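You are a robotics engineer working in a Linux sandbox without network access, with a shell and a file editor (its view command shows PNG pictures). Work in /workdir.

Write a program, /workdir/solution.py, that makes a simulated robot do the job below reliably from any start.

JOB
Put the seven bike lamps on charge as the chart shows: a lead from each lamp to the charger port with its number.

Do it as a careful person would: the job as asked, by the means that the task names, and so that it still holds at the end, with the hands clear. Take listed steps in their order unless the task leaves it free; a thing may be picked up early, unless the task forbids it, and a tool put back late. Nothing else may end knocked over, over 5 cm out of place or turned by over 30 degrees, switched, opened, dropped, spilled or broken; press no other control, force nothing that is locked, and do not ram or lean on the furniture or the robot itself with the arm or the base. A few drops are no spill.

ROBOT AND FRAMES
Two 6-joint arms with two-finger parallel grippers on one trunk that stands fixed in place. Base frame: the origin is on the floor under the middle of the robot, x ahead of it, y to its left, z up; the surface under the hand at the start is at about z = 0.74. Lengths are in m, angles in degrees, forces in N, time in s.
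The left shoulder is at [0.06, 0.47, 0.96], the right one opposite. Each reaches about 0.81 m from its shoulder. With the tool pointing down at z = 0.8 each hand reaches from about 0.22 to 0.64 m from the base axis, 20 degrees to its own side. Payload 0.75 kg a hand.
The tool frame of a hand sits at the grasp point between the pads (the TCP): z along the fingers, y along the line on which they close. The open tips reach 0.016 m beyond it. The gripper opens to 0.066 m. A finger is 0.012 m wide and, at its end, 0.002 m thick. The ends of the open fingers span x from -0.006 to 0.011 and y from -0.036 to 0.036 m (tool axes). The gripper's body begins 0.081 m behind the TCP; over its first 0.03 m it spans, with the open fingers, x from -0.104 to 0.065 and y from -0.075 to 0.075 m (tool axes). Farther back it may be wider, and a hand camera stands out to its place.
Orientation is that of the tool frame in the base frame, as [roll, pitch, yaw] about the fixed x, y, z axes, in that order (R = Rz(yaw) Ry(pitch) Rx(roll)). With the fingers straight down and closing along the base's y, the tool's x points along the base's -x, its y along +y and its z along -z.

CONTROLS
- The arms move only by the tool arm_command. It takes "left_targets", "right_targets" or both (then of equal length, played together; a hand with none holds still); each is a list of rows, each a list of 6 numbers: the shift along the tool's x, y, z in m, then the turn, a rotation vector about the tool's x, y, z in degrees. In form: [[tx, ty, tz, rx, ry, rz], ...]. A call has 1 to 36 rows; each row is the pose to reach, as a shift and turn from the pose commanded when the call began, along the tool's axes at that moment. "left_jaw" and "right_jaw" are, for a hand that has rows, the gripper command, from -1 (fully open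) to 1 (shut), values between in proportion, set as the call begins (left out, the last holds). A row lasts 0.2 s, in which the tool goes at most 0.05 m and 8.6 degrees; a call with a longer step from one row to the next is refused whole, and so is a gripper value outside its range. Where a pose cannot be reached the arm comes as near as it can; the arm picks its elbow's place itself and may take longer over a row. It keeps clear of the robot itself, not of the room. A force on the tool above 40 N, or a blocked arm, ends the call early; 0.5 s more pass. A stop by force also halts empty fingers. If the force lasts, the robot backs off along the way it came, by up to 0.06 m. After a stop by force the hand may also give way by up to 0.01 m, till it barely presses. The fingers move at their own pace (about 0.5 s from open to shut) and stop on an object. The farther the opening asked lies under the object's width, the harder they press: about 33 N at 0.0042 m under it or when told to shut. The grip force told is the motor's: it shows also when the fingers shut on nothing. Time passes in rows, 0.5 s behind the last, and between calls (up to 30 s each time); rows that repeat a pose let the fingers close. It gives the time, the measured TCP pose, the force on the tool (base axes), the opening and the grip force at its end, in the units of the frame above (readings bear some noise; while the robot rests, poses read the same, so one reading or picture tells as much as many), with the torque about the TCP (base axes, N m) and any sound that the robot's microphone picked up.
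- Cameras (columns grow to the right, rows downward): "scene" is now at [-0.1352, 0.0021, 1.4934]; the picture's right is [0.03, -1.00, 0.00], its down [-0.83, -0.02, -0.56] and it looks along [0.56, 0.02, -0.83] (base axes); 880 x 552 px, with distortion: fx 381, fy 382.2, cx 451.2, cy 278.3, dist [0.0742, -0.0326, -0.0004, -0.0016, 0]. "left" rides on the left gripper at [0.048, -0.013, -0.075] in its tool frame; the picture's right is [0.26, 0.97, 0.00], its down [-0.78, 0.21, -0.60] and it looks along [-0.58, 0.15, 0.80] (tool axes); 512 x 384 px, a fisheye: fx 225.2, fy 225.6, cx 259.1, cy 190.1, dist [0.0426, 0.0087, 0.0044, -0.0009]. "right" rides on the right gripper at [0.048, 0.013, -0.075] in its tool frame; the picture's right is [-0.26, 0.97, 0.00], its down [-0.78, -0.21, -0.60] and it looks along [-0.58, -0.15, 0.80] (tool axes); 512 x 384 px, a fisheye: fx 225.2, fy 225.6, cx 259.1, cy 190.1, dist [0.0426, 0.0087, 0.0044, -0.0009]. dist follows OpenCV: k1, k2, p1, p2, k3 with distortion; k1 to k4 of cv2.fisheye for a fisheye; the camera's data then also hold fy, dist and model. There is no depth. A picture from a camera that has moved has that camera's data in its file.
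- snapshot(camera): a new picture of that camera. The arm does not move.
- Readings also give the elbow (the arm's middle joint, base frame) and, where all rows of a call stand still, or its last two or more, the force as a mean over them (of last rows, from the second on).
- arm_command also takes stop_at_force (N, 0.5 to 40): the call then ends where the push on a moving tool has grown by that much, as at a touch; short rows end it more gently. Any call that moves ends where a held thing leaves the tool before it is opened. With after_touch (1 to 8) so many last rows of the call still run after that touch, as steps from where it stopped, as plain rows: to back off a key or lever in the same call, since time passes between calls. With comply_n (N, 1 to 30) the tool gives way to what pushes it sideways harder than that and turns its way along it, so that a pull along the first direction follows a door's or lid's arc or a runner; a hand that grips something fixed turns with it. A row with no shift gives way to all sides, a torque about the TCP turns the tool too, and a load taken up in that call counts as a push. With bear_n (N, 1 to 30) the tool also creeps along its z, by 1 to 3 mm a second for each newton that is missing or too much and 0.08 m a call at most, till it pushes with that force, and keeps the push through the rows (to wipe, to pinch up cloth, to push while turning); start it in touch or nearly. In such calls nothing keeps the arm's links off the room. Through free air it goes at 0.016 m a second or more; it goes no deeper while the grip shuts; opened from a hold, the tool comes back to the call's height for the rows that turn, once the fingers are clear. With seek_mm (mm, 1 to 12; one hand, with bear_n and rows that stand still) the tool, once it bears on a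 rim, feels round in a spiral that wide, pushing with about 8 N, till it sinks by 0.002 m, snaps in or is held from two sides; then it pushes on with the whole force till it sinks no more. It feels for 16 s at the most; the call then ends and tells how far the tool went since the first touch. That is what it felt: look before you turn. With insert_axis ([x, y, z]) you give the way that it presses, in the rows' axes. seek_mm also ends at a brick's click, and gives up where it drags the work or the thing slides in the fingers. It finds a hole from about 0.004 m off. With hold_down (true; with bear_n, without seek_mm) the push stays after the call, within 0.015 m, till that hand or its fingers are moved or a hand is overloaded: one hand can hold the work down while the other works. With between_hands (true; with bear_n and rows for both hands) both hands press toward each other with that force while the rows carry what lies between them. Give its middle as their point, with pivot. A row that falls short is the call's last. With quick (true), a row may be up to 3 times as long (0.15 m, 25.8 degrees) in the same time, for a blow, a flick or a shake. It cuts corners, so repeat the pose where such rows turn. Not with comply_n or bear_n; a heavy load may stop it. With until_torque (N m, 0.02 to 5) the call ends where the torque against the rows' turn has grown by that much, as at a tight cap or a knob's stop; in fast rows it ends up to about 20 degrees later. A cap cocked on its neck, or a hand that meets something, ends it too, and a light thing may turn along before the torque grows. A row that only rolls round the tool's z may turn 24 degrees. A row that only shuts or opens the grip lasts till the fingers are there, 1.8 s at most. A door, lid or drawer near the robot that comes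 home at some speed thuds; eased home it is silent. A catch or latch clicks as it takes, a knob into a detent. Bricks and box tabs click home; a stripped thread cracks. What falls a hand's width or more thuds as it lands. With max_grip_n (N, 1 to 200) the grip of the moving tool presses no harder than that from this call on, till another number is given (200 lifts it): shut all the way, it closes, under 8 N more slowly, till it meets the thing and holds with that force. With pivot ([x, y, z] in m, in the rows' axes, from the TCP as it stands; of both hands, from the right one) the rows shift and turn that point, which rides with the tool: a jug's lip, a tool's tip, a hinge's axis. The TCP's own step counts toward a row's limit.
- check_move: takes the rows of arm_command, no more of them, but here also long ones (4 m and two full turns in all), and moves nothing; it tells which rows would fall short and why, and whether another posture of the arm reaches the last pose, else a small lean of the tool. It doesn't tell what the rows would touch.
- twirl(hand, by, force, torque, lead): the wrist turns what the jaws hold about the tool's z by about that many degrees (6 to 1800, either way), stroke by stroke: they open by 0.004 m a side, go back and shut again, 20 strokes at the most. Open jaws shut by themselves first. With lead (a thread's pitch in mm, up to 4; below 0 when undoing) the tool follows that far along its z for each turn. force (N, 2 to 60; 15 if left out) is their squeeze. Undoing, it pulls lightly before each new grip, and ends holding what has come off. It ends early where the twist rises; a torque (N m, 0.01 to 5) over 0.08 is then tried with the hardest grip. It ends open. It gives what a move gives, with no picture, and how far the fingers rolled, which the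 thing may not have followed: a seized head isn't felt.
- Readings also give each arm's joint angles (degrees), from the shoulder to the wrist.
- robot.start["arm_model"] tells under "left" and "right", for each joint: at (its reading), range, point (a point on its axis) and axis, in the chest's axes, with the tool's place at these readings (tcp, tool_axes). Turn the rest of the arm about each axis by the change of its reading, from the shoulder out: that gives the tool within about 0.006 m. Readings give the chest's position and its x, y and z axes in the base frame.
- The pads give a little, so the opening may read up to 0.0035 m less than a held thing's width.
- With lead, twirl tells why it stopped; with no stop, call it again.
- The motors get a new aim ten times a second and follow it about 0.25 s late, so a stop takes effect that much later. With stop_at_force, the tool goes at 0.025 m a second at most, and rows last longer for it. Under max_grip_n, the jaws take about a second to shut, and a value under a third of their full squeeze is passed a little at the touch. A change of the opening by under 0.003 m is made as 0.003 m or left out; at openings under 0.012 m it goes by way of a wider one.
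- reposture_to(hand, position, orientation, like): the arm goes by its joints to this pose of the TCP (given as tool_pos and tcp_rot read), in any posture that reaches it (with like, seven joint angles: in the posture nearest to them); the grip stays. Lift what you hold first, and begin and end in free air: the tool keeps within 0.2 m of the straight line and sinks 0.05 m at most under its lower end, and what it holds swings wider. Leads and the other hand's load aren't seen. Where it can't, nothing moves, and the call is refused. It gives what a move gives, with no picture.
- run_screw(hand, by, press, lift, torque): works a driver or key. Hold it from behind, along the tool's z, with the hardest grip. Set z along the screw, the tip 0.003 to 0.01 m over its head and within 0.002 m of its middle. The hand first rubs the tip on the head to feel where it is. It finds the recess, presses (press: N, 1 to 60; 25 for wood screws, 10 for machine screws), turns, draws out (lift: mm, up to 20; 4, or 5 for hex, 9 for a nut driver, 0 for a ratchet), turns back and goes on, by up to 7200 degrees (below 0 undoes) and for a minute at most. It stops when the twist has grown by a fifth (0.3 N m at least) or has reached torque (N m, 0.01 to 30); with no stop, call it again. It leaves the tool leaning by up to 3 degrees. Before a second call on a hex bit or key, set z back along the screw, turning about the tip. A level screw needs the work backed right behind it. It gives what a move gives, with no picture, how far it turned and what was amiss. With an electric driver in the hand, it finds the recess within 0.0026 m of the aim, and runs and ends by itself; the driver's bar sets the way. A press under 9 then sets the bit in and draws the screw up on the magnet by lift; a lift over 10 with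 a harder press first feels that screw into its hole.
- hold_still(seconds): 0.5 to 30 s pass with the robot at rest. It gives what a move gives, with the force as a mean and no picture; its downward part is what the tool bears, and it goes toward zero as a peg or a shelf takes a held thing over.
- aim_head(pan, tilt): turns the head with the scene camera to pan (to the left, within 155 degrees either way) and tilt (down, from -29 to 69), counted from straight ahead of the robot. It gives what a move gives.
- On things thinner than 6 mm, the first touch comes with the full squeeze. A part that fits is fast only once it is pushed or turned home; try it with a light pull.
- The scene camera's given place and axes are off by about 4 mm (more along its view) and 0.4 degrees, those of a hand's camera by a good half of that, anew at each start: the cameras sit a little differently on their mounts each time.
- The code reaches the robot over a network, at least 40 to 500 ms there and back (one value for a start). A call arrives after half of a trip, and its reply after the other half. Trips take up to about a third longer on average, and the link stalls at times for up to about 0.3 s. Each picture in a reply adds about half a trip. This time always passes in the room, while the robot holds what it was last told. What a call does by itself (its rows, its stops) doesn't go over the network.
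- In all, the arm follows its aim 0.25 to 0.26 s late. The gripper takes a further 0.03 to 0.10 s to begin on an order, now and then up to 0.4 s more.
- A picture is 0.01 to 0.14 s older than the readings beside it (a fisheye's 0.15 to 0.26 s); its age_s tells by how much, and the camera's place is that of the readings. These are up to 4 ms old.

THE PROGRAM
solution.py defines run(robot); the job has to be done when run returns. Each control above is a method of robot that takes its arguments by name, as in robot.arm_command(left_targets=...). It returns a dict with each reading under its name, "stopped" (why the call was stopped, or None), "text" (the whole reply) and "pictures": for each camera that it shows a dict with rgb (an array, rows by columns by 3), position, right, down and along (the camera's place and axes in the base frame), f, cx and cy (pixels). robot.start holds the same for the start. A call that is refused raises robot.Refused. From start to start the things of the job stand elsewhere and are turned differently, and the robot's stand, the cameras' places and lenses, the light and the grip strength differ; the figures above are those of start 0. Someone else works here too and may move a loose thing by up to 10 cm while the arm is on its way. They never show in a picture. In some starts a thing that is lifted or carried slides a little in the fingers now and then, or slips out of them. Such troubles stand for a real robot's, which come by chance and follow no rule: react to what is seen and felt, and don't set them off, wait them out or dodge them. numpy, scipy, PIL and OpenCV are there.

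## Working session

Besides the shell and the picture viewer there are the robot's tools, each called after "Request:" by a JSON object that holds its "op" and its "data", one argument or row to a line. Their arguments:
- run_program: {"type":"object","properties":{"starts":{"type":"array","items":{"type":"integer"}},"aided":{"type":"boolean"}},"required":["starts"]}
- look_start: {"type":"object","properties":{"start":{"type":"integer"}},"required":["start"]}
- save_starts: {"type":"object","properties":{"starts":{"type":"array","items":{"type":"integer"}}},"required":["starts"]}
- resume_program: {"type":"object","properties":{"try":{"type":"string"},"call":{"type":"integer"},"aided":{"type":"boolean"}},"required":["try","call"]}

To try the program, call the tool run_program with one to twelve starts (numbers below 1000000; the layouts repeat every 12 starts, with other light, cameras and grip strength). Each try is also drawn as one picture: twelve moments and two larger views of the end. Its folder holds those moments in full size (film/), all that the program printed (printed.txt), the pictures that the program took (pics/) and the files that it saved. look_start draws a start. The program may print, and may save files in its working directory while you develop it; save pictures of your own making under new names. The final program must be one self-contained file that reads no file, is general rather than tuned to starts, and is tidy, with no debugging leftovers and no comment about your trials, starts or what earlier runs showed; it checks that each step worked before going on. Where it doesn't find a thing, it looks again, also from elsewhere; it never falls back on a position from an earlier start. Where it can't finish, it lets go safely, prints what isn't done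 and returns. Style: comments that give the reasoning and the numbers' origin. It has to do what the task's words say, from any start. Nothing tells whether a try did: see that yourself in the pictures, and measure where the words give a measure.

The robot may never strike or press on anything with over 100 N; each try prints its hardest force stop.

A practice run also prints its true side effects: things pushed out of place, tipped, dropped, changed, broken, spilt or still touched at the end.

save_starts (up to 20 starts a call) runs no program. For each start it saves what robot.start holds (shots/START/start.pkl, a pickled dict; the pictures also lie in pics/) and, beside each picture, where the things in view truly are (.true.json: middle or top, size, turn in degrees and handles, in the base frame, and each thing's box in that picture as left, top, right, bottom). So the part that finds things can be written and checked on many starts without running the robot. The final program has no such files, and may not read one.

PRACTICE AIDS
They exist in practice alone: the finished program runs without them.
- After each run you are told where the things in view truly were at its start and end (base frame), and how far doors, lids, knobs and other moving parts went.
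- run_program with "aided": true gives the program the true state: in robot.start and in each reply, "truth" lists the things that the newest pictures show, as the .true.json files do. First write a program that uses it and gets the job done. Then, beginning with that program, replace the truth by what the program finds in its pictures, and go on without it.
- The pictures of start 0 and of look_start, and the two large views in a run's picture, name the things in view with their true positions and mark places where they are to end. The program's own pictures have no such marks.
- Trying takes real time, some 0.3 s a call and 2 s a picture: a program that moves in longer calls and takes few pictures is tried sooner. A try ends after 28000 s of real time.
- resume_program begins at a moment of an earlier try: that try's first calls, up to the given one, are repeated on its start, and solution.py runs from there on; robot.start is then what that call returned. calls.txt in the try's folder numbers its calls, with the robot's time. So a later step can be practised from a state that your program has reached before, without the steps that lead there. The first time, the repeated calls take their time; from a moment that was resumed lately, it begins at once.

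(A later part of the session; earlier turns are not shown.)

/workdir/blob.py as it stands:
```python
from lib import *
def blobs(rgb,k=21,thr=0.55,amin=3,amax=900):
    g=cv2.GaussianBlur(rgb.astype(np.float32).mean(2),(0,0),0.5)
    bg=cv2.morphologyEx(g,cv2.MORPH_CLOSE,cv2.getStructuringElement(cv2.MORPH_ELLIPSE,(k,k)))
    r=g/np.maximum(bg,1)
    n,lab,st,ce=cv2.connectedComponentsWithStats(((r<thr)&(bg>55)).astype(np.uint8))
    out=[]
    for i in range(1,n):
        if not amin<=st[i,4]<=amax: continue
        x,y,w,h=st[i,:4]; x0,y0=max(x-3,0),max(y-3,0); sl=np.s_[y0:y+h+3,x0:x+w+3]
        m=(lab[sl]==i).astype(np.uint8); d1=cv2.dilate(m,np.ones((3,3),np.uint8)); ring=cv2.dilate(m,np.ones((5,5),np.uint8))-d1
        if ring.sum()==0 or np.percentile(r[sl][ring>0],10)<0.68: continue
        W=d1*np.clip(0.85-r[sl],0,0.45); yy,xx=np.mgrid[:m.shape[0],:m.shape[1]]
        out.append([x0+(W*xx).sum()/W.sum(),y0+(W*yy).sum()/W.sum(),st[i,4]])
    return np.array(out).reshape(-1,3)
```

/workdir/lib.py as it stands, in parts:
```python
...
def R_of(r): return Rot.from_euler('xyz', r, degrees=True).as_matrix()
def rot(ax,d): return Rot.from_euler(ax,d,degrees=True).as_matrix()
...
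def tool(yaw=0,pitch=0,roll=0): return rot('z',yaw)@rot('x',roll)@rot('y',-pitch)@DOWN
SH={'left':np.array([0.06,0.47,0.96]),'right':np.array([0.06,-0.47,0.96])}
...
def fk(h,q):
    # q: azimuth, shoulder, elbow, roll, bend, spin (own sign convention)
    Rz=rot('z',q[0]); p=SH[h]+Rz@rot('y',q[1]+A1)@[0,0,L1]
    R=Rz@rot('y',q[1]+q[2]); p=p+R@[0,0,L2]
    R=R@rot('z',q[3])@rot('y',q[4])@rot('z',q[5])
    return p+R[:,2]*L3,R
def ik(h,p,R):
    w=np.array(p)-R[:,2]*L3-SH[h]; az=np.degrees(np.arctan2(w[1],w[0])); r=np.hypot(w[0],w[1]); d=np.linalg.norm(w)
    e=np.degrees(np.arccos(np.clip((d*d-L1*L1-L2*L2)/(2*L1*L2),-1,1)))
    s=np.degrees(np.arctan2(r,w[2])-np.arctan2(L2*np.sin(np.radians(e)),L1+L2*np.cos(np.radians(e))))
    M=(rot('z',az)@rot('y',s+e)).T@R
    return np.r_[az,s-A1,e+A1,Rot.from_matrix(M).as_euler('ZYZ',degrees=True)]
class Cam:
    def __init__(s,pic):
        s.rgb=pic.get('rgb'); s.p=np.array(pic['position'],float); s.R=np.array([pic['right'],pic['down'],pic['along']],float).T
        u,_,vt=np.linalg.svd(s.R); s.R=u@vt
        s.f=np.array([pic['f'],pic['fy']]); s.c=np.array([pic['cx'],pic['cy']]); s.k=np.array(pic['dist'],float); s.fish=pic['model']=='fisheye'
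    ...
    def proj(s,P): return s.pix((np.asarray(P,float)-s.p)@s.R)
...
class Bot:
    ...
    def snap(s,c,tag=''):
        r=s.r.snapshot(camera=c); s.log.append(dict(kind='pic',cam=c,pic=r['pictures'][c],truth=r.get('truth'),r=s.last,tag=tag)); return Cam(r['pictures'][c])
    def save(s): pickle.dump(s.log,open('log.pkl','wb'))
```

```bash
cd /workdir
cat > fitarm.py <<'EOF'
from blob import *
from scipy.optimize import least_squares
import glob,copy
np.set_printoptions(precision=2,suppress=True,linewidth=190)
M=np.array([[0,0.032*(3-k),0.027] for k in range(7)]+[[0,y/1e3,z/1e3] for y,z in((96.2,45.7),(64.5,46),(31.5,46.3),(-.5,46.2),(-31.8,46.6),(-63.6,46.1),(-96.2,48.1))]+[[0,0.18+0.06*i,0.049] for i in range(4)]+[[0,-0.18-0.06*i,0.049] for i in range(3)],float)
def st_pts(s,M): return M@rot('z',s[2]).T+[s[0],s[1],0.74]
S=pickle.load(open('/tmp/ba.pkl','rb'))[1]
def match(uv,B,tol):
    D=np.linalg.norm(uv[:,None]-B[None,:,:2],axis=2); j=D.argmin(1); ok=(D.min(1)<tol)&(D.argmin(0)[j]==np.arange(len(uv)))
    return np.flatnonzero(ok),j[ok]
def cam_at(o,h,th,dq):
    p,R=fk(h,o['q']+th[:6]+dq); c=copy.copy(o['c']); c.p=p+R@(o['mp']+th[6:9]*1e-3)+th[12:15]*1e-3; c.R=R@Rot.from_rotvec(th[9:12],degrees=True).as_matrix()@o['mR']; return c
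PS=np.r_[[2]*6,[2.5]*3,[.3]*3,[3,3,1]]; QS=np.array([.3,.3,.3,.5,.5,.5])
for sn in (13,21):
  for h in ('left','right'):
    W=st_pts(S[sn],M); obs=[]
    for d in sorted(glob.glob(f'runs/00[45]_start{sn}')):
        pq=None;mv=np.zeros(6)
        for e in pickle.load(open(d+'/log.pkl','rb')):
            p,R=np.array(e['r'][h+'_tool_pos']),R_of(e['r'][h+'_tcp_rot']); q=ik(h,p,R)
            if pq is not None: mv=np.where(abs(q-pq)>0.3,q-pq,mv)
            pq=q
            if e['kind']=='pic' and e['cam']==h:
                c=Cam(e['pic']); obs.append(dict(c=c,q=q,mp=R.T@(c.p-p),mR=R.T@c.R,B=blobs(c.rgb,25,0.5,5),mv=mv.copy(),dq=np.zeros(6)))
    rng=np.random.default_rng(0); best=None
    for t in range(1500):
        th=np.r_[rng.normal(size=6)*1.5,np.zeros(9)]
        sc=sum(np.exp(-np.linalg.norm(cam_at(o,h,th,0).proj(W)[:,None]-o['B'][None,:,:2],axis=2).min(1)**2/40).sum() for o in obs[::2])
        if best is None or sc>best[0]: best=(sc,th)
    th=best[1]
    for tol in (7,6,4,2):
        for o in obs: o['i'],o['j']=match(cam_at(o,h,th,o['dq']).proj(W),o['B'],tol)
        def res(x):
            return np.concatenate([x[:15]/PS]+[np.r_[(cam_at(o,h,x[:15],dq).proj(W[o['i']])-o['B'][o['j'],:2]).ravel()/(0.2 if tol<5 else 1.5),dq/QS] for o,dq in zip(obs,x[15:].reshape(-1,6))])
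        x=least_squares(res,np.r_[th,np.ravel([o['dq'] for o in obs])],loss='soft_l1',max_nfev=8,x_scale='jac').x; th=x[:15]
        for o,dq in zip(obs,x[15:].reshape(-1,6)): o['dq']=dq
    print(sn,h,th)
    for o in obs:
        if len(o['i'])>=7:
            e=cam_at(o,h,th,o['dq']).proj(W[o['i']])-o['B'][o['j'],:2]
            print('  ',len(o['i']),'%.2f'%np.median(abs(e)),o['dq'],np.sign(o['mv']).astype(int),o['q'].round(0),(fk(h,o['q']+th[:6]+o['dq'])[0]-fk(h,o['q']+th[:6])[0])*1000)
EOF
time python3 fitarm.py
```

```text
13 left [ 0.42 -0.56  1.03 -1.98 -0.02  2.79  1.36 -0.13  0.87  0.07 -0.09  0.01 -1.07  2.4  -0.15]
   10 0.07 [ 0.03 -0.09 -0.04  0.03 -0.04 -0.04] [-1  1  1  1 -1 -1] [-42.  21. 114.  44.  29. -78.] [ 0.54 -0.2   0.94]
   9 0.06 [ 0.04 -0.05 -0.02  0.04 -0.03  0.05] [-1  1  1  1 -1 -1] [-39.  10. 124.  31.  31. -64.] [ 0.43 -0.02  0.5 ]
   8 0.05 [-0.13 -0.06  0.01 -0.06 -0.04  0.03] [-1  1 -1 -1  1  1] [-51.  29. 103.  18.  40. -64.] [-0.74 -0.96  0.42]
   7 0.07 [ 0.03  0.03 -0.   -0.03 -0.08 -0.07] [-1  1 -1  1  1 -1] [-35.  21. 115.  32.  26. -60.] [ 0.12 -0.06 -0.2 ]
   8 0.09 [ 0.04  0.04 -0.03  0.1   0.08  0.07] [ 1  1 -1 -1  1 -1] [-33.  22. 113.  34.  26. -60.] [ 0.27  0.53 -0.12]
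   8 0.07 [-0.03  0.04  0.05  0.05  0.08  0.01] [ 1  1 -1  1  1 -1] [-35.  25. 110.  34.  27. -60.] [-0.52  0.31 -0.58]
   7 0.15 [ 0.06  0.02 -0.03  0.05  0.15 -0.06] [ 1  1  1  1 -1 -1] [-37.  26. 110.  51.  24. -82.] [0.34 0.84 0.01]
13 right [-2.11 -0.3   1.98  3.22  0.44 -0.98 -0.5   0.84  0.51  0.24 -0.06 -0.    0.76  0.9  -0.12]
   8 0.10 [-0.24  0.14 -0.23 -0.58  0.11  0.64] [ 1  1  1 -1 -1  1] [ 50.  29.  99. -38.  37.  78.] [ 3.03 -1.5   0.47]
   7 0.05 [ 0.04 -0.01 -0.04 -0.09  0.14  0.2 ] [ 1  1  1 -1  1  1] [ 56.  52.  61. -30.  56.  71.] [-0.09 -0.11  0.37]
   8 0.06 [ 0.15 -0.08  0.04  0.31  0.19 -0.06] [-1 -1 -1 -1  1 -1] [ 54.  50.  61. -23.  60.  65.] [-2.18  0.9   0.25]
   13 0.05 [ 0.08 -0.08  0.    0.08  0.24  0.09] [-1  1 -1  1 -1 -1] [ 55.  50.  61. -31.  56.  71.] [-0.99  0.02  0.55]
   13 0.04 [ 0.04 -0.04 -0.03 -0.04  0.07  0.04] [ 1  1 -1 -1  1  1] [ 55.  49.  62. -30.  52.  71.] [-0.16  0.19  0.54]
21 left [ 0.4   0.14 -0.11 -0.67 -0.36  2.13  1.8   1.4   1.38  0.04 -0.21  0.01 -0.92  0.41 -0.36]
   11 0.04 [-0.01 -0.06  0.06 -0.04  0.02 -0.06] [-1  1  1  1 -1 -1] [-41.  21. 114.  44.  28. -78.] [-0.3   0.19  0.12]
   7 0.06 [ 0.   -0.01 -0.01  0.04  0.08 -0.06] [ 1  1 -1 -1 -1  1] [-36.  31. 103.  41.  27. -71.] [0.07 0.23 0.16]
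   8 0.03 [ 0.   -0.05  0.12 -0.1  -0.01  0.02] [-1  1  1  1 -1 -1] [-39.   9. 124.  31.  31. -64.] [-0.69  0.35 -0.3 ]
   8 0.06 [ 0.06 -0.02  0.04  0.01 -0.25  0.14] [-1  1 -1 -1  1  1] [-51.  29. 102.  18.  41. -64.] [ 0.56 -0.26  0.07]
   10 0.04 [ 0.   -0.02  0.01  0.06  0.07 -0.03] [ 1  1 -1 -1 -1  1] [-37.  24. 112.  36.  23. -71.] [-0.02  0.28  0.1 ]
   8 0.03 [-0.02 -0.03  0.02 -0.03  0.05  0.02] [ 1 -1  1  1 -1 -1] [-34.  22. 109.  26.  31. -52.] [-0.27 -0.03  0.09]
   8 0.06 [-0.    0.08 -0.1   0.06 -0.01 -0.03] [ 1 -1  1 -1 -1  1] [-35.  21. 118.  31.  21. -60.] [ 0.49 -0.31 -0.08]
21 right [ 0.51  0.94 -0.87 -2.63  0.28  1.87 -0.74 -2.24  1.07  0.09 -0.02  0.09  1.45 -1.41 -0.23]
   14 0.05 [-0.12 -0.07  0.26 -0.02 -0.23  0.01] [ 1  1  1 -1 -1  1] [ 49.  29.  99. -38.  37.  78.] [-0.08 -1.18 -0.65]
   9 0.07 [ 0.07  0.02 -0.09 -0.08 -0.09  0.01] [ 1  1 -1  1  1 -1] [ 52.  55.  59. -30.  51.  69.] [-0.01  1.05  0.46]
   11 0.04 [-0.16  0.06  0.19  0.11 -0.15 -0.06] [ 1  1 -1 -1 -1  1] [ 44.  13. 117. -30.  35.  67.] [-0.26 -1.35 -1.39]
   7 0.08 [-0.12 -0.12  0.25  0.05  0.02 -0.09] [ 1  1 -1  1  1 -1] [ 53.  31.  98. -18.  42.  65.] [-0.18 -1.79 -0.24]
   13 0.06 [ 0.09 -0.01 -0.07  0.04  0.05 -0.06] [ 1  1 -1  1  1 -1] [ 55.  54.  53. -26.  60.  64.] [-0.71  0.87  0.45]
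   8 0.06 [ 0.08 -0.   -0.04 -0.04 -0.04 -0.02] [ 1 -1  1 -1 -1 -1] [ 57.  56.  53. -30.  63.  69.] [-0.36  0.8   0.32]
   10 0.03 [ 0.09  0.   -0.03 -0.02  0.02  0.  ] [-1 -1  1 -1 -1  1] [ 55.  50.  61. -27.  58.  65.] [-0.57  0.61  0.14]
   11 0.09 [ 0.14 -0.01 -0.01 -0.11  0.15  0.23] [ 1 -1  1 -1 -1  1] [ 56.  47.  67. -29.  54.  74.] [-0.89  0.41  0.21]
real	0m33.780s
user	0m40.630s
sys	0m0.218s
```

```bash
cd /workdir
python3 - <<'EOF'
from lib import *
np.set_printoptions(precision=2,suppress=True,linewidth=190)
def jac(h,q):
    p,R=fk(h,q); J=np.zeros((6,6))
    for i in range(6):
        d=np.zeros(6); d[i]=1e-3; p2,R2=fk(h,q+d); J[:3,i]=(p2-p)/np.radians(1e-3); J[3:,i]=Rot.from_matrix(R2@R.T).as_rotvec()/np.radians(1e-3)
    return J
for s in (13,21):
  L=pickle.load(open(f'runs/005_start{s}/log.pkl','rb'))
  for h in SH:
    E=[];T=[];DQ=[];pq=None;DP=[]
    for e in [e for e in L if e['kind']=='move'][9:]:
        qc=ik(h,*e['cmd'][h]); q=ik(h,e['r'][h+'_tool_pos'],R_of(e['r'][h+'_tcp_rot']))
        tau=-jac(h,q).T@np.r_[e['r'][h+'_wrist_force'],e['r'][h+'_torque']]
        if pq is not None: E.append(qc-q);T.append(tau);DQ.append(q-pq); DP.append(np.r_[(e['cmd'][h][0]-e['r'][h+'_tool_pos'])*1000,Rot.from_matrix(e['cmd'][h][1]@R_of(e['r'][h+'_tcp_rot']).T).as_rotvec(degrees=True)])
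        pq=q
    E,T,DQ,DP=map(np.array,(E,T,DQ,DP))
    print(s,h,'corr',np.array([np.corrcoef(E[:,i],T[:,i])[0,1] for i in range(6)]),'tau sd',T.std(0),'tau mean',T.mean(0))
    if s==21:
      for i in np.argsort(DQ[:,1])[::2]: print('  dq',DQ[i,:3],'e',E[i,:3],'tau',T[i,:3],'dp',DP[i])
EOF
```

```text
13 left corr [-0.01  0.56  0.87 -0.16 -0.29 -0.23] tau sd [0.27 0.58 1.01 0.1  0.44 0.03] tau mean [ 0.05 -0.21 -0.07  0.01  0.01 -0.  ]
13 right corr [ 0.15  0.12  0.76 -0.08 -0.38 -0.11] tau sd [0.54 0.72 1.38 0.15 1.02 0.03] tau mean [ 0.06 -0.02 -0.11 -0.01 -0.09  0.  ]
21 left corr [ 0.06  0.56  0.89 -0.19 -0.09 -0.35] tau sd [0.27 0.52 0.93 0.08 0.44 0.03] tau mean [ 0.04 -0.23  0.12 -0.    0.1   0.  ]
  dq [-2.66 -2.74  3.43] e [-0.08 -1.05  0.55] tau [-0.   -0.56  0.91] dp [-0.61  1.11  5.95  0.15 -0.66 -0.34]
  dq [ 0.93 -2.3   6.28] e [ 0.   -0.96  0.75] tau [-0.06 -0.42  1.08] dp [-1.37  0.89  4.24 -0.49 -0.47  0.25]
  dq [-0.35 -1.67  2.63] e [-0.29 -1.09  0.45] tau [ 0.4  -0.58  0.85] dp [-1.53 -1.69  6.38 -0.53 -0.53  0.01]
  dq [-1.08 -1.    1.02] e [-0.01 -0.92  0.36] tau [-0.07 -0.15  1.18] dp [ 0.17  0.09  5.79 -0.21 -0.63 -0.19]
  dq [-0.32 -0.45  0.02] e [-0.18 -0.98  0.18] tau [ 0.14 -0.75  0.78] dp [ 0.21 -0.37  6.81  0.1  -0.67 -0.33]
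  dq [ 0.16 -0.23  1.62] e [ 0.01 -1.14  0.7 ] tau [ 0.18 -0.39  1.15] dp [ 0.57  0.59  6.88 -0.37 -1.09 -0.18]
  dq [ 0.31 -0.19 -1.11] e [ 0.38  0.07 -0.39] tau [-0.26 -1.01 -1.61] dp [ 3.33  0.03  1.35 -0.36 -0.22 -0.  ]
  dq [ 2.7  -0.05  1.89] e [ 0.25 -1.1   0.68] tau [ 0.16 -0.45  0.99] dp [-0.26  1.44  5.77 -0.56 -0.55  0.01]
  dq [-0.04 -0.04  1.08] e [-0.23  0.22  0.93] tau [-0.08  0.83  0.75] dp [-3.73  1.23 -5.26  0.41  0.09 -0.31]
  dq [ 1.09 -0.04 -0.06] e [0.05 0.1  0.04] tau [-0.06 -0.28 -1.01] dp [ 1.7  -1.73  0.05 -0.61 -0.51 -0.12]
  dq [ 0.02 -0.03  0.02] e [ 0.14 -1.18  0.24] tau [ 0.35 -0.73  0.31] dp [ 1.87  0.46  8.54 -0.23 -0.91 -0.39]
  dq [-0.13 -0.01  2.68] e [-0.13  0.28  0.64] tau [0.29 0.69 0.99] dp [-2.81  0.34 -4.87  0.29  0.24 -0.53]
  dq [-0.13 -0.   -3.25] e [-0.27  0.34 -0.47] tau [-0.34 -0.1  -0.94] dp [ 0.1  -2.55 -0.7   0.04  0.12 -0.02]
  dq [-0.11 -0.   -0.66] e [-0.16  0.43 -0.23] tau [ 0.05 -0.47 -1.14] dp [ 1.14 -1.36 -1.58  0.16 -0.27 -0.19]
  dq [0.02 0.   1.48] e [-0.16 -0.82  0.52] tau [ 0.25 -0.25  1.16] dp [-0.9   0.13  4.43 -0.14 -0.6   0.01]
  dq [-2.44  0.    4.14] e [-0.32 -0.62  0.47] tau [-0.23 -0.35  0.98] dp [-0.72 -1.22  3.77 -0.15 -0.78 -0.24]
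  dq [0.16 0.05 1.24] e [ 0.42 -0.53  0.44] tau [0.34 0.29 0.85] dp [-0.07  2.86  1.94 -0.18  0.   -0.07]
  dq [0.02 0.08 0.81] e [-0.23  0.08  1.16] tau [-0.17  0.82  1.07] dp [-3.56  0.92 -5.11  0.27 -0.13 -0.42]
  dq [0.15 0.09 2.16] e [-0.14  0.37  0.63] tau [0.45 0.78 0.67] dp [-3.19  1.26 -5.47  0.6   0.37 -0.56]
  dq [ 0.31  0.11 -0.17] e [ 0.27 -0.66  0.18] tau [ 0.09 -0.42 -0.32] dp [ 2.69  0.92  5.13 -0.46 -0.81  0.12]
  dq [ 0.59  1.11 -6.86] e [-0.01  0.35 -0.31] tau [ 0.27 -0.   -1.4 ] dp [ 1.4  -0.56 -1.08 -0.08 -0.08  0.34]
  dq [ 0.3   2.55 -2.67] e [-0.23  0.6  -0.52] tau [-0.81 -0.17 -1.04] dp [ 1.48 -1.64 -1.91  0.27 -0.13  0.05]
  dq [ 1.41  4.54 -1.53] e [ 0.39  0.62 -0.3 ] tau [-0.22 -0.08 -1.3 ] dp [ 2.7  -0.1  -3.04 -0.27 -0.01 -0.28]
21 right corr [-0.19 -0.3   0.69 -0.14 -0.5  -0.38] tau sd [0.55 0.45 1.27 0.12 1.01 0.03] tau mean [ 0.02 -0.28 -0.03 -0.02  0.07 -0.  ]
  dq [-0.65 -8.76 14.91] e [-0.04 -1.95  1.78] tau [-0.52 -0.48  1.16] dp [ 0.54 -0.9  11.51  0.94 -1.06  0.44]
  dq [-0.49 -3.03  4.33] e [-0.02 -1.45  0.57] tau [-0.92 -0.15  1.31] dp [ 3.26  0.73 13.21  0.99 -1.4  -0.29]
  dq [ 0.01 -2.18  7.33] e [ 0.12 -2.02  1.16] tau [-1.4   0.58  2.05] dp [ 1.19  2.   15.9   1.13 -1.24  0.16]
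  dq [-1.56 -1.26  4.49] e [ 0.05 -1.82  1.1 ] tau [-0.66 -0.81  0.91] dp [ 0.33  0.94 13.18  1.17 -0.93  0.06]
  dq [ 0.42 -0.8   5.59] e [ 0.14 -2.24  1.41] tau [-0.21  0.19  1.87] dp [ 0.72  1.84 16.62  1.23 -1.25  0.06]
  dq [ 0.15 -0.46  1.06] e [ 0.13 -1.87  0.76] tau [-0.51 -0.85  0.23] dp [ 0.56  3.06 15.97  1.33 -0.95  0.09]
  dq [-0.03 -0.18 -0.77] e [-0.11 -0.78 -0.03] tau [-0.39 -0.7  -0.95] dp [ 2.24  0.83  8.38  0.77 -0.55 -0.25]
  dq [ 0.28 -0.13  0.44] e [ 0.15 -1.54  1.37] tau [-0.33  0.09  1.1 ] dp [ 0.29  1.37  9.82  0.76 -1.02  0.37]
  dq [-0.   -0.1   0.19] e [-0.17 -1.63  0.61] tau [-0.41 -0.21  1.29] dp [ 4.14  1.23 14.5   1.3  -1.25 -0.17]
  dq [-0.01 -0.07  0.12] e [ 0.12 -0.7  -0.07] tau [0.17 0.4  1.26] dp [ 0.87  1.25  8.09  0.23 -0.61 -0.03]
  dq [-1.13 -0.05 -1.64] e [-0.02 -0.26 -0.1 ] tau [ 0.67 -0.36 -1.13] dp [ 0.43  1.31  3.07  0.41 -0.1   0.09]
  dq [-0.23 -0.01  0.48] e [-0.22 -0.37  0.68] tau [0.5  0.55 0.45] dp [ 1.06 -2.09  0.3   0.14 -0.06 -0.02]
  dq [-0.42 -0.   -0.13] e [-0.12 -1.2   0.58] tau [-0.2  -0.65 -0.1 ] dp [ 2.71  1.49 10.19  0.98 -0.82  0.26]
  dq [-0.07  0.   -0.02] e [-0.25 -0.59  0.27] tau [-0.04  0.25  0.51] dp [ 3.32  0.04  5.36  0.61 -0.61  0.16]
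  dq [ 0.01  0.01 -0.36] e [-0.13 -0.2  -0.03] tau [ 0.28 -0.29 -0.85] dp [ 0.63 -0.03  1.85  0.15  0.1   0.21]
  dq [ 0.02  0.05 -0.11] e [ 0.2   0.07 -0.03] tau [ 0.4  -0.07 -0.46] dp [-0.97  0.71 -0.26 -0.3  -0.17  0.27]
  dq [-0.17  0.08 -0.29] e [-0.23 -0.01 -0.34] tau [ 0.33 -0.21 -0.77] dp [ 2.58  1.4   1.98  0.55 -0.14  0.2 ]
  dq [-0.03  0.09 -1.7 ] e [-0.22  0.39 -0.59] tau [ 0.51 -0.64 -1.7 ] dp [ 2.93 -0.46 -0.52 -0.11 -0.1  -0.2 ]
  dq [-0.02  0.2   0.43] e [-0.  -0.7  0.2] tau [-0.41  0.91  1.59] dp [ 1.86  0.3   6.91  0.36 -0.75 -0.08]
  dq [-0.46  0.76 -3.06] e [-0.11 -0.13  0.43] tau [ 0.91 -0.51 -1.53] dp [ 1.12 -2.41 -0.48 -0.33 -0.2  -0.1 ]
  dq [-0.59  3.43 -7.72] e [-0.06  0.62 -1.05] tau [ 0.66 -0.28 -1.42] dp [ 2.06  0.59 -0.67 -0.17 -0.08 -0.32]
  dq [-0.69  3.81 -7.02] e [-0.19  0.34 -0.47] tau [ 0.64 -1.03 -1.93] dp [ 1.53 -0.6  -1.24 -0.12  0.21 -0.11]
  dq [-0.44  4.62 -2.76] e [-0.15  0.37 -0.1 ] tau [ 0.46 -0.29 -1.43] dp [ 2.55  1.05 -2.53  0.41 -0.4   0.23]
```

```bash
cd /workdir; python3 - <<'EOF'
from lib import *
np.set_printoptions(precision=0,suppress=True,linewidth=190)
def f(h,tip,yaw,p):
    R=tool(yaw,p); q=ik(h,np.array(tip)-R[:,2]*0.014,R); return '%3.0f/%3.0f/%4.0f'%(q[2],q[4],q[3])
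print('elbow/bend/roll at pitch 0,10,15,20,25,30,35; left arm, tips at x=0.51')
for y in (0.37,0.25,0.19,0.11,0.045,0.013,-0.02,-0.05): print(y,' '.join(f('left',[0.51,y,0.765],0,p) for p in(0,10,15,20,25,30,35)))
for x,y in((0.38,0.38),(0.48,0.36),(0.40,0.22),(0.40,0.03),(0.46,0.0),(0.38,-0.05),(0.3,0.2),(0.3,-0.05)):
  for yaw in(-35,0,35): print(x,y,yaw,' '.join(f('left',[x,y,0.741],yaw,p) for p in(0,10,15,20,25,30,35)))
EOF
```

```text
elbow/bend/roll at pitch 0,10,15,20,25,30,35; left arm, tips at x=0.51
0.37  92/ 51/   0 102/ 36/   4 107/ 29/   8 111/ 21/  14 115/ 14/  27 119/  9/  59 122/ 10/ 110
0.25  80/ 58/   0  90/ 43/   7  95/ 37/  12  99/ 30/  20 103/ 25/  32 107/ 21/  48 110/ 20/  70
0.19  69/ 63/   0  80/ 49/   7  85/ 42/  13  90/ 36/  20  94/ 31/  30  97/ 28/  43 101/ 26/  59
0.11  47/ 74/   0  62/ 59/   8  68/ 52/  13  73/ 47/  19  77/ 42/  27  81/ 38/  36  84/ 35/  47
0.045  11/ 92/   0  35/ 73/   8  45/ 64/  12  52/ 58/  18  58/ 52/  24  63/ 48/  32  67/ 45/  40
0.013  11/ 92/   0  11/ 85/   7  21/ 77/  12  36/ 66/  17  44/ 59/  23  50/ 54/  30  55/ 50/  37
-0.02  11/ 92/   0  11/ 85/   8  11/ 82/  12  11/ 78/  16  11/ 75/  21  30/ 64/  27  38/ 58/  34
-0.05  11/ 92/  -0  11/ 85/   8  11/ 82/  12  11/ 79/  16  11/ 76/  21  11/ 73/  26  11/ 71/  31
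0.38 0.38 -35 125/ 32/   0 132/ 18/ -12 136/ 12/ -30 139/  9/ -73 143/ 12/-116 145/ 19/-134 148/ 27/-142
0.38 0.38 0 125/ 32/   0 133/ 17/  10 136/ 11/  27 140/  7/  75 143/ 11/ 126 146/ 19/ 143 148/ 27/ 149
0.38 0.38 35 125/ 32/   0 130/ 24/  21 132/ 22/  36 134/ 23/  52 135/ 25/  66 136/ 28/  76 137/ 33/  84
0.48 0.36 -35 100/ 45/  -0 109/ 30/  -7 113/ 24/ -15 117/ 17/ -28 120/ 13/ -54 124/ 13/ -90 126/ 17/-116
0.48 0.36 0 100/ 45/  -0 109/ 30/   6 113/ 22/  11 117/ 15/  23 121/ 10/  51 125/ 10/ 101 128/ 15/ 131
0.48 0.36 35 100/ 45/   0 106/ 36/  14 108/ 33/  23 111/ 31/  35 113/ 30/  47 115/ 31/  59 116/ 34/  69
0.4 0.22 -35 103/ 43/  -0 112/ 28/   1 117/ 20/   1 121/ 11/   3 125/  3/  13 128/  6/ 171 131/ 14/ 176
0.4 0.22 0 103/ 43/  -0 110/ 31/  12 114/ 27/  22 117/ 23/  37 120/ 21/  55 122/ 22/  74 124/ 26/  89
0.4 0.22 35 103/ 43/  -0 106/ 40/  15 107/ 39/  24 107/ 40/  32 108/ 42/  39 108/ 44/  46 108/ 47/  52
0.4 0.03 -35  58/ 66/   0  73/ 49/   4  79/ 40/   8  84/ 33/  12  89/ 25/  20  94/ 19/  34  97/ 15/  59
0.4 0.03 0  58/ 66/   0  68/ 55/  10  72/ 51/  16  75/ 48/  23  78/ 45/  31  80/ 44/  40  83/ 43/  49
0.4 0.03 35  58/ 66/  -0  58/ 66/  11  58/ 67/  16  57/ 68/  22  56/ 70/  27  55/ 72/  31  53/ 75/  36
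0.46 0.0 -35  11/ 90/   0  44/ 63/   3  54/ 53/   5  62/ 43/   8  69/ 35/  13  75/ 27/  20  80/ 20/  32
0.46 0.0 0  11/ 90/  -0  34/ 72/   8  43/ 64/  13  49/ 59/  19  55/ 54/  26  59/ 51/  33  62/ 48/  41
0.46 0.0 35  11/ 90/   0  11/ 89/  10  11/ 89/  15  11/ 89/  20  11/ 89/  25  11/ 90/  30  11/ 90/  35
0.38 -0.05 -35  11/ 90/   0  47/ 62/   5  56/ 53/   8  63/ 44/  13  70/ 37/  19  75/ 30/  28  79/ 25/  41
0.38 -0.05 0  11/ 90/   0  36/ 72/   9  43/ 67/  15  48/ 63/  20  52/ 59/  27  55/ 57/  33  57/ 56/  40
0.38 -0.05 35  11/ 90/  -0  11/ 90/  10  11/ 91/  15  11/ 92/  20  11/ 93/  24  11/ 94/  29  11/ 95/  34
0.3 0.2 -35 118/ 35/   0 126/ 21/   7 130/ 13/  18 134/  7/  49 137/  8/ 114 140/ 15/ 141 143/ 23/ 150
0.3 0.2 0 118/ 35/   0 124/ 27/  18 126/ 24/  31 128/ 24/  47 130/ 25/  62 131/ 28/  74 132/ 32/  83
0.3 0.2 35 118/ 35/   0 119/ 35/  17 119/ 37/  25 118/ 39/  32 118/ 42/  38 117/ 46/  43 116/ 50/  47
0.3 -0.05 -35  49/ 70/   0  65/ 54/   7  71/ 46/  11  76/ 40/  18  81/ 34/  26  85/ 29/  38  89/ 26/  53
0.3 -0.05 0  49/ 70/  -0  57/ 63/  10  60/ 60/  16  63/ 58/  23  65/ 57/  29  66/ 56/  36  67/ 56/  42
0.3 -0.05 35  49/ 70/   0  45/ 75/  10  41/ 78/  15  37/ 82/  19  32/ 86/  24  25/ 91/  28  11/ 99/  33
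```

```bash
cd /workdir
cat > core.py <<'EOF'
import copy
import numpy as np
import cv2
from scipy.optimize import least_squares
from scipy.spatial.transform import Rotation

MM = 1e-3
TABLE = 0.74

# ---------------------------------------------------------------- geometry
def turn(axis, degrees):
    c, s = np.cos(np.radians(degrees)), np.sin(np.radians(degrees))
    return np.array({'x': [[1, 0, 0], [0, c, -s], [0, s, c]],
                     'y': [[c, 0, s], [0, 1, 0], [-s, 0, c]],
                     'z': [[c, -s, 0], [s, c, 0], [0, 0, 1]]}[axis])

def from_rotvec(degrees):
    return cv2.Rodrigues(np.radians(np.asarray(degrees, float)))[0]

def to_rotvec(R):
    return Rotation.from_matrix(R).as_rotvec(degrees=True)

def attitude(heading, lean):
    return turn('z', heading) @ turn('y', -lean) @ np.diag([-1.0, 1.0, -1.0])

def heading_vector(heading):
    return turn('z', heading)[:, 0]

def wrap(degrees):
    return (degrees + 180.0) % 360.0 - 180.0

UP = np.array([0.0, 0.0, 1.0])
SHOULDER = {'left': np.array([0.06, 0.47, 0.96]), 'right': np.array([0.06, -0.47, 0.96])}
UPPER_ARM, CRANK, FOREARM, WRIST = 0.306, 11.31, 0.300, 0.200

def forward(side, q):
    base = turn('z', q[0])
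    elbow = SHOULDER[side] + base @ turn('y', q[1] + CRANK)[:, 2] * UPPER_ARM
    fore = base @ turn('y', q[1] + q[2])
    R = fore @ turn('z', q[3]) @ turn('y', q[4]) @ turn('z', q[5])
    return elbow + fore[:, 2] * FOREARM + R[:, 2] * WRIST, R

def inverse(side, p, R):
    w = p - R[:, 2] * WRIST - SHOULDER[side]
    azimuth = np.degrees(np.arctan2(w[1], w[0]))
    e = np.arccos(np.clip((w @ w - UPPER_ARM ** 2 - FOREARM ** 2) / (2 * UPPER_ARM * FOREARM), -1, 1))
    s = np.arctan2(np.hypot(w[0], w[1]), w[2]) - np.arctan2(FOREARM * np.sin(e), UPPER_ARM + FOREARM * np.cos(e))
    e, s = np.degrees(e), np.degrees(s)
    M = (turn('z', azimuth) @ turn('y', s + e)).T @ R
    wrist = np.degrees([np.arctan2(M[1, 2], M[0, 2]), np.arccos(np.clip(M[2, 2], -1, 1)), np.arctan2(M[2, 1], -M[2, 0])])
    return np.r_[azimuth, s - CRANK, e + CRANK, wrist]

class Camera:
    def __init__(self, picture):
        self.rgb = picture['rgb']
        self.grey = self.rgb.astype(np.float32).mean(2)
        self.p = np.array(picture['position'], float)
        u, _, vt = np.linalg.svd(np.array([picture['right'], picture['down'], picture['along']], float).T)
        self.R = u @ vt
        self.f = np.array([picture['f'], picture['fy']])
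        self.c = np.array([picture['cx'], picture['cy']])
        self.k = np.array(picture['dist'], float)
        self.fisheye = picture['model'] == 'fisheye'

    def placed(self, p, R):
        other = copy.copy(self)
        other.p, other.R = p, R
        return other

    def _lens(self, X):
        k = self.k
        if self.fisheye:
            r = np.hypot(X[..., 0], X[..., 1]) + 1e-12
            t = np.arctan2(r, X[..., 2])
            t2 = t * t
            gain = t * (1 + t2 * (k[0] + t2 * (k[1] + t2 * (k[2] + t2 * k[3])))) / r
            return X[..., :2] * gain[..., None] * self.f + self.c
        x, y = X[..., 0] / X[..., 2], X[..., 1] / X[..., 2]
        r2 = np.minimum(x * x + y * y, 2.2)
        gain = 1 + r2 * (k[0] + r2 * (k[1] + r2 * k[4]))
        return np.stack([x * gain + 2 * k[2] * x * y + k[3] * (r2 + 2 * x * x),
                         y * gain + k[2] * (r2 + 2 * y * y) + 2 * k[3] * x * y], -1) * self.f + self.c

    def project(self, P):
        return self._lens((np.asarray(P, float) - self.p) @ self.R)

    def rays(self, uv):
        uv = np.asarray(uv, float)
        m, k = (uv - self.c) / self.f, self.k
        if self.fisheye:
            d = np.linalg.norm(m, axis=-1) + 1e-12
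            t = d
            for _ in range(10):
                t2 = t * t
                t = d / (1 + t2 * (k[0] + t2 * (k[1] + t2 * (k[2] + t2 * k[3]))))
            v = np.concatenate([m * (np.sin(t) / d)[..., None], np.cos(t)[..., None]], -1)
        else:
            v = np.concatenate([m, np.ones_like(m[..., :1])], -1)
            for _ in range(10):
                v[..., :2] += (uv - self._lens(v)) / self.f
        return v @ self.R.T

    def on_plane(self, uv, point, normal):
        v = self.rays(uv)
        return self.p + v * (((point - self.p) @ normal) / (v @ normal))[..., None]

    def sample(self, P, image=None, outside=0):
        uv = self.project(P).astype(np.float32)
        return cv2.remap(self.grey if image is None else image, uv[..., 0], uv[..., 1], cv2.INTER_LINEAR, borderValue=outside)

# ---------------------------------------------------------------- station
PORT_Z, LAMP_Z = 27 * MM, 49 * MM
PORTS = np.array([[0, (3 - k) * 32 * MM, PORT_Z] for k in range(7)])
LAMPS = np.array([[0, y * MM, LAMP_Z] for y in (360, 300, 240, 180, -180, -240, -300)])
DIGITS = PORTS + np.array([[0, y, z] for y, z in ((.2, 18.7), (.5, 19), (-.5, 19.3), (-.5, 19.2), (.2, 19.6), (.4, 19.1), (-.2, 21.1))]) * MM
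MARKS = np.vstack([PORTS, LAMPS, DIGITS])
MARK_SIZE = np.array([[13, 5.5]] * 7 + [[5.5, 5.5]] * 4 + [[9.5, 4]] * 3 + [[10, 14]] * 7) * MM

class Station:
    def __init__(self, x, y, heading):
        self.origin, self.heading = np.array([x, y, TABLE]), heading
        self.R = turn('z', heading)
        self.inward = self.R[:, 0]

    def world(self, local):
        return self.origin + np.asarray(local, float) @ self.R.T

    def local(self, world):
        return (np.asarray(world, float) - self.origin) @ self.R

def dark_marks(camera, station, margin, step=0.5 * MM):
    Y, Z = np.meshgrid(np.arange(-0.33 - margin, 0.39 + margin, step), np.arange(0.012 - margin, 0.066 + margin, step))
    face = camera.sample(station.world(np.stack([np.zeros_like(Y), Y, Z], -1)))
    size = int(10 * MM / step) | 1
    ground = cv2.morphologyEx(face, cv2.MORPH_CLOSE, np.ones((size, size), np.uint8))
    shade = face / np.maximum(ground, 1)
    count, labels, stats, _ = cv2.connectedComponentsWithStats(((shade < 0.62) & (ground > 35)).astype(np.uint8))
    found = []
    for i in range(1, count):
        x, y, w, h, area = stats[i]
        if not (2 * MM < w * step < 19 * MM and 1.5 * MM < h * step < 21 * MM):
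            continue
        box = np.s_[max(y - 5, 0):y + h + 5, max(x - 5, 0):x + w + 5]
        blob = (labels[box] == i).astype(np.uint8)
        rim = cv2.dilate(blob, np.ones((5, 5), np.uint8))
        ring = cv2.dilate(rim, np.ones((3, 3), np.uint8)) > rim
        if np.percentile(face[box][ring], 8) < 0.62 * np.median(ground[box][blob > 0]):
            continue
        weight = rim * np.clip(0.85 - shade[box], 0, 0.5)
        centre = [0, (weight * Y[box]).sum() / weight.sum(), (weight * Z[box]).sum() / weight.sum()]
        found.append(np.r_[camera.project(station.world(centre)), w * step, h * step])
    return np.array(found).reshape(-1, 4)

def find_station(camera):
    X, Y = np.meshgrid(np.arange(0.36, 0.74, 2 * MM), np.arange(-0.55, 0.60, 2 * MM), indexing='ij')
    ground = cv2.morphologyEx(camera.grey, cv2.MORPH_CLOSE, np.ones((5, 5), np.uint8))
    shade = 1 - camera.grey / np.maximum(ground, 40)
    best = (-1e9,)
    for heading in np.arange(-15, 15.1, 1.0):
        probes = np.vstack([MARKS[:14], MARKS[:14] + [0, 10 * MM, 0], MARKS[:14] - [0, 10 * MM, 0], PORTS - [0, 0, 10 * MM]])
        probes[14:21, 1] += 6 * MM; probes[28:35, 1] -= 6 * MM
        weights = np.r_[np.ones(14), -0.5 * np.ones(28), -np.ones(7)]
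        if heading == -15:
            layers = {z: camera.sample(np.stack([X, Y, np.full_like(X, TABLE + z)], -1), shade) for z in set(probes[:, 2])}
        score = np.zeros_like(X)
        for point, weight in zip(probes @ turn('z', heading).T, weights):
            shift = np.float32([[1, 0, -point[1] / (2 * MM)], [0, 1, -point[0] / (2 * MM)]])
            score += weight * cv2.warpAffine(layers[point[2]], shift, X.shape[::-1])
        i = np.unravel_index(score.argmax(), score.shape)
        best = max(best, (score[i], X[i], Y[i], heading))
    smooth = cv2.GaussianBlur(shade, (0, 0), 0.6)
    fit = least_squares(lambda s: 1 - camera.sample(Station(*s).world(MARKS[None, :14]), smooth)[0].astype(float), best[1:],
                        diff_step=None, x_scale=[MM, MM, 0.2], jac=lambda s: np.stack([(
                            camera.sample(Station(*(s - d)).world(MARKS[None, :14]), smooth)[0] - camera.sample(Station(*(s + d)).world(MARKS[None, :14]), smooth)[0]) / (2 * d.sum()) for d in np.diag([MM, MM, 0.2])], 1).astype(float))
    return Station(*fit.x), best[0]

# ---------------------------------------------------------------- arm calibration
class ArmModel:
    SPREAD = np.r_[[1.5, 1.2, 1.5, 3, 2, 3], [2.5] * 3, [0.3] * 3, [5, 5, 1]]
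    PLAY = np.array([0.12, 0.1, 0.15, 0.25, 0.25, 0.25])

    def __init__(self, side, start):
        self.side = side
        p, R = read_pose(start, side)
        camera = Camera(start['pictures'][side])
        self.mount_p, self.mount_R = R.T @ (camera.p - p), R.T @ camera.R
        self.x = np.zeros(21)
        self.P = np.diag(np.r_[self.SPREAD, self.PLAY] ** 2)

    def joints_of(self, camera):
        R = camera.R @ self.mount_R.T
        return inverse(self.side, camera.p - R @ self.mount_p, R)

    def tool(self, q, x=None):
        x = self.x if x is None else x
        p, R = forward(self.side, q + x[:6] + x[15:])
        return p + x[12:15] * MM, R

    def mount(self, x=None):
        x = self.x if x is None else x
        return self.mount_p + x[6:9] * MM, from_rotvec(x[9:12]) @ self.mount_R

    def camera(self, camera, q, x=None):
        (p, R), (mp, mR) = self.tool(q, x), self.mount(x)
        return camera.placed(p + R @ mp, R @ mR)

    def reading_for(self, p, R):
        return forward(self.side, inverse(self.side, p - self.x[12:15] * MM, R) - self.x[:6] - self.x[15:])

    def moved(self, keep):
        self.x[15:] *= keep
        self.P[15:] *= keep
        self.P[:, 15:] *= keep
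        self.P[15:, 15:] += np.diag(self.PLAY ** 2) * (1 - keep ** 2)

    def linearise(self, predict, x):
        base = predict(x)
        return base, np.stack([(predict(x + d) - base) / 0.01 for d in np.eye(21) * 0.01], -1)

    def update(self, predict, seen, noise):
        x, weight = self.x.copy(), np.ones(len(seen))
        for i in range(5):
            base, J = self.linearise(predict, x)
            if i > 1:
                weight = 1 / (1 + (np.linalg.norm(seen - base, axis=1) / (2.5 * noise)) ** 2)
            H = J.reshape(-1, 21)
            K = np.linalg.solve(H @ self.P @ H.T + np.diag(np.repeat(noise ** 2 / weight, 2)), H @ self.P).T
            x = self.x + K @ ((seen - base).ravel() + H @ (x - self.x))
        return x, self.P - K @ H @ self.P, np.linalg.norm(seen - predict(x), axis=1)

    def register(self, raw, q, station, skip=(), least=1):
        use = np.array([i for i in range(len(MARKS)) if i not in skip])
        points = station.world(MARKS[use])
        base, J = self.linearise(lambda x: self.camera(raw, q, x).project(points), self.x)
        rough = np.sqrt(np.einsum('nai,ij,naj->n', J, self.P, J)).min() > 6
        found = dark_marks(self.camera(raw, q), station, 0.04 if rough else 0.006)
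        if len(found) < least:
            return []
        fits = (np.abs(found[None, :, 2:] - MARK_SIZE[use, None]) < MARK_SIZE[use, None] * (0.4 if rough else 0.2) + 1.6 * MM).all(2)
        best = (0, [])
        spread = np.einsum('nai,ij,mbj->namb', J, self.P, J)
        for i, j in zip(*np.nonzero(fits)):
            pairs, cost = self._grow(i, j, base, spread, found[:, :2], fits, 1.0 if rough else 0.35)
            best = max(best, (len(pairs) - cost / 14, pairs))
        if len(best[1]) < least:
            return []
        i, j = np.array(best[1]).T
        noise = np.where(use[i] >= 14, 0.4, 0.2)
        x, P, miss = self.update(lambda x: self.camera(raw, q, x).project(points[i]), found[j, :2], noise)
        good = miss < 4 * noise
        if good.sum() < max(least, 0.6 * len(i)):
            return []
        self.x, self.P = x, (P + P.T) / 2
        return list(use[i[good]])

    @staticmethod
    def _grow(i, j, base, spread, seen, fits, noise):
        n = len(base)
        at, C, fits = base.copy(), spread.reshape(2 * n, 2 * n).copy(), fits.copy()
        pairs, cost = [], 0.0
        while True:
            S = C.reshape(n, 2, n, 2)[np.arange(n), :, np.arange(n)] + noise ** 2 * np.eye(2)
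            gap = seen[None] - at[:, None]
            d2 = np.einsum('nma,nab,nmb->nm', gap, np.linalg.inv(S), gap)
            if pairs:
                rank = np.where(fits & (d2 < 12), d2 + np.log(np.linalg.det(S))[:, None], np.inf)
                i, j = np.unravel_index(rank.argmin(), rank.shape)
                if np.isinf(rank[i, j]):
                    return pairs, cost
            elif d2[i, j] > 20:
                return [], 0.0
            K = C[:, 2 * i:2 * i + 2] @ np.linalg.inv(S[i])
            at, C = at + (K @ gap[i, j]).reshape(n, 2), C - K @ C[2 * i:2 * i + 2]
            fits[i], fits[:, j] = False, False
            pairs.append((i, j))
            cost += d2[i, j]

def read_pose(reply, side):
    return np.array(reply[side + '_tool_pos'], float), Rotation.from_euler('xyz', reply[side + '_tcp_rot'], degrees=True).as_matrix()
EOF
cat > t1.py <<'EOF'
from core import *
import pickle,glob,time
np.set_printoptions(precision=2,suppress=True,linewidth=190)
for s in range(12):
    st=pickle.load(open(f'shots/{s}/start.pkl','rb')); t=time.time(); S,sc=find_station(Camera(st['pictures']['scene'])); print(s,S.origin*1000,round(S.heading,2),round(sc,2),round(time.time()-t,2))
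for d in sorted(glob.glob('runs/00[45]_*')):
    sn=int(d.split('start')[1]); P=[e for e in pickle.load(open(d+'/log.pkl','rb')) if e['kind']=='pic']
    S,sc=find_station(Camera(P[0]['pic'])); print(d,S.origin*1000,S.heading,sc)
    st=pickle.load(open(f'shots/0/start.pkl','rb'))
    for h in ('left','right'):
        A=ArmModel(h,st); out=[]
        Q=[e for e in P if e['cam']==h]
        if '004' in d: Q=Q[1:]
        for k,e in enumerate(Q):
            c=Camera(e['pic']); q=A.joints_of(c); A.moved(0); t=time.time(); m=A.register(c,q,S,least=8 if not any(out) else 1); out.append(len(m))
        print('  ',h,out,A.x[:15],round(time.time()-t,2))
EOF
python3 t1.py
```

```text
0 [534.35  14.95 740.  ] 0.0 5.22 0.93
1 [522.46   9.98 740.  ] -0.32 5.39 0.62
2 [519.38   2.92 740.  ] 0.11 5.84 0.65
3 [526.48   7.95 740.  ] 0.12 8.84 0.62
4 [515.65   7.39 740.  ] 0.05 6.92 0.61
5 [528.61   9.92 740.  ] 0.38 6.4 0.57
6 [529.29  16.31 740.  ] 0.26 5.12 0.57
7 [524.93  17.96 740.  ] -0.47 4.87 0.58
8 [521.41   4.07 740.  ] 0.03 6.88 0.68
9 [520.04   6.46 740.  ] 0.11 6.21 0.75
10 [529.15  11.07 740.  ] -0.17 5.18 0.67
11 [523.3    7.26 740.  ] -0.18 7.31 0.63
runs/004_start13 [510.51  14.18 740.  ] -0.022268985309778954 9.003211981180357
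   left [12, 5, 2] [-0.16  0.03  0.59 -0.16 -0.04  0.55  1.1   1.62  0.03  0.02 -0.05 -0.02 -4.06  6.64 -0.11] 0.04
   right [9, 1, 6] [-1.66  0.63 -0.34  4.05  2.3  -1.5   0.27 -0.69  1.08 -0.    0.04 -0.01  1.75 -2.5  -0.14] 0.04
runs/004_start14 [527.39   6.97 740.  ] 0.42212956090659637 6.6349712839582935
   left [12, 5, 2] [ 0.57  0.79 -0.38 -0.57  0.09  0.81 -0.59  0.34  1.6  -0.02  0.03  0.01  5.21  1.34 -0.19] 0.04
   right [11, 3, 8] [-1.5   0.31 -0.06  2.37  0.11  1.37 -0.72 -0.98  1.61 -0.01 -0.07  0.02  4.96 -4.42 -0.18] 0.05
runs/004_start15 [527.43  18.15 740.  ] -0.35170988874641473 5.172202747431584
   left [0, 0, 0] [0. 0. 0. 0. 0. 0. 0. 0. 0. 0. 0. 0. 0. 0. 0.] 0.06
   right [14, 6, 9] [-0.14  0.59 -0.04 -0.96 -1.02  1.43  0.01  2.1   0.66  0.08 -0.12 -0.01  1.46  8.51 -0.09] 0.04
runs/004_start21 [525.67  13.41 740.  ] 0.4200834669470511 7.747234179987572
   left [12, 7, 2] [ 0.27  0.33 -0.05  0.12 -0.52  1.24  0.2   0.97  0.7   0.02 -0.   -0.    0.63  3.95 -0.13] 0.04
   right [13, 5, 9] [ 0.6   0.5  -0.24 -2.75  0.17  2.21 -0.38 -0.08  2.07  0.04 -0.07  0.02  5.49 -0.26 -0.27] 0.04
runs/005_start13 [510.06  14.02 740.  ] -0.0032877583681183943 9.7578981720726
   left [8, 2, 6, 7, 4, 0, 1, 8, 6, 8, 7, 8] [ 0.39 -0.21  0.27 -1.99  0.39  2.81  2.39  0.42  1.49  0.13 -0.21  0.02 -6.11  5.05 -0.52] 0.04
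   right [0, 0, 0, 0, 0, 0, 0, 0, 0, 0, 15, 14] [-1.62  0.27  0.66  3.52  1.57 -1.04 -0.38 -0.38  0.27  0.01  0.07 -0.01  1.51 -1.15  0.03] 0.05
runs/005_start21 [525.67  13.4  740.  ] 0.4121313363420123 7.74841186334379
   left [8, 2, 5, 6, 5, 0, 1, 8, 11, 9, 6, 7] [ 0.5   0.07 -0.16 -0.87 -0.32  2.47  2.06  1.54  1.47  0.05 -0.05  0.    1.37  2.24 -0.39] 0.04
   right [11, 3, 6, 7, 5, 0, 1, 7, 11, 9, 9, 10] [ 0.99  0.31  0.05 -2.38  0.24  2.32 -0.56 -1.88  1.24  0.2   0.11  0.04 10.03 -0.28 -0.25] 0.06
```

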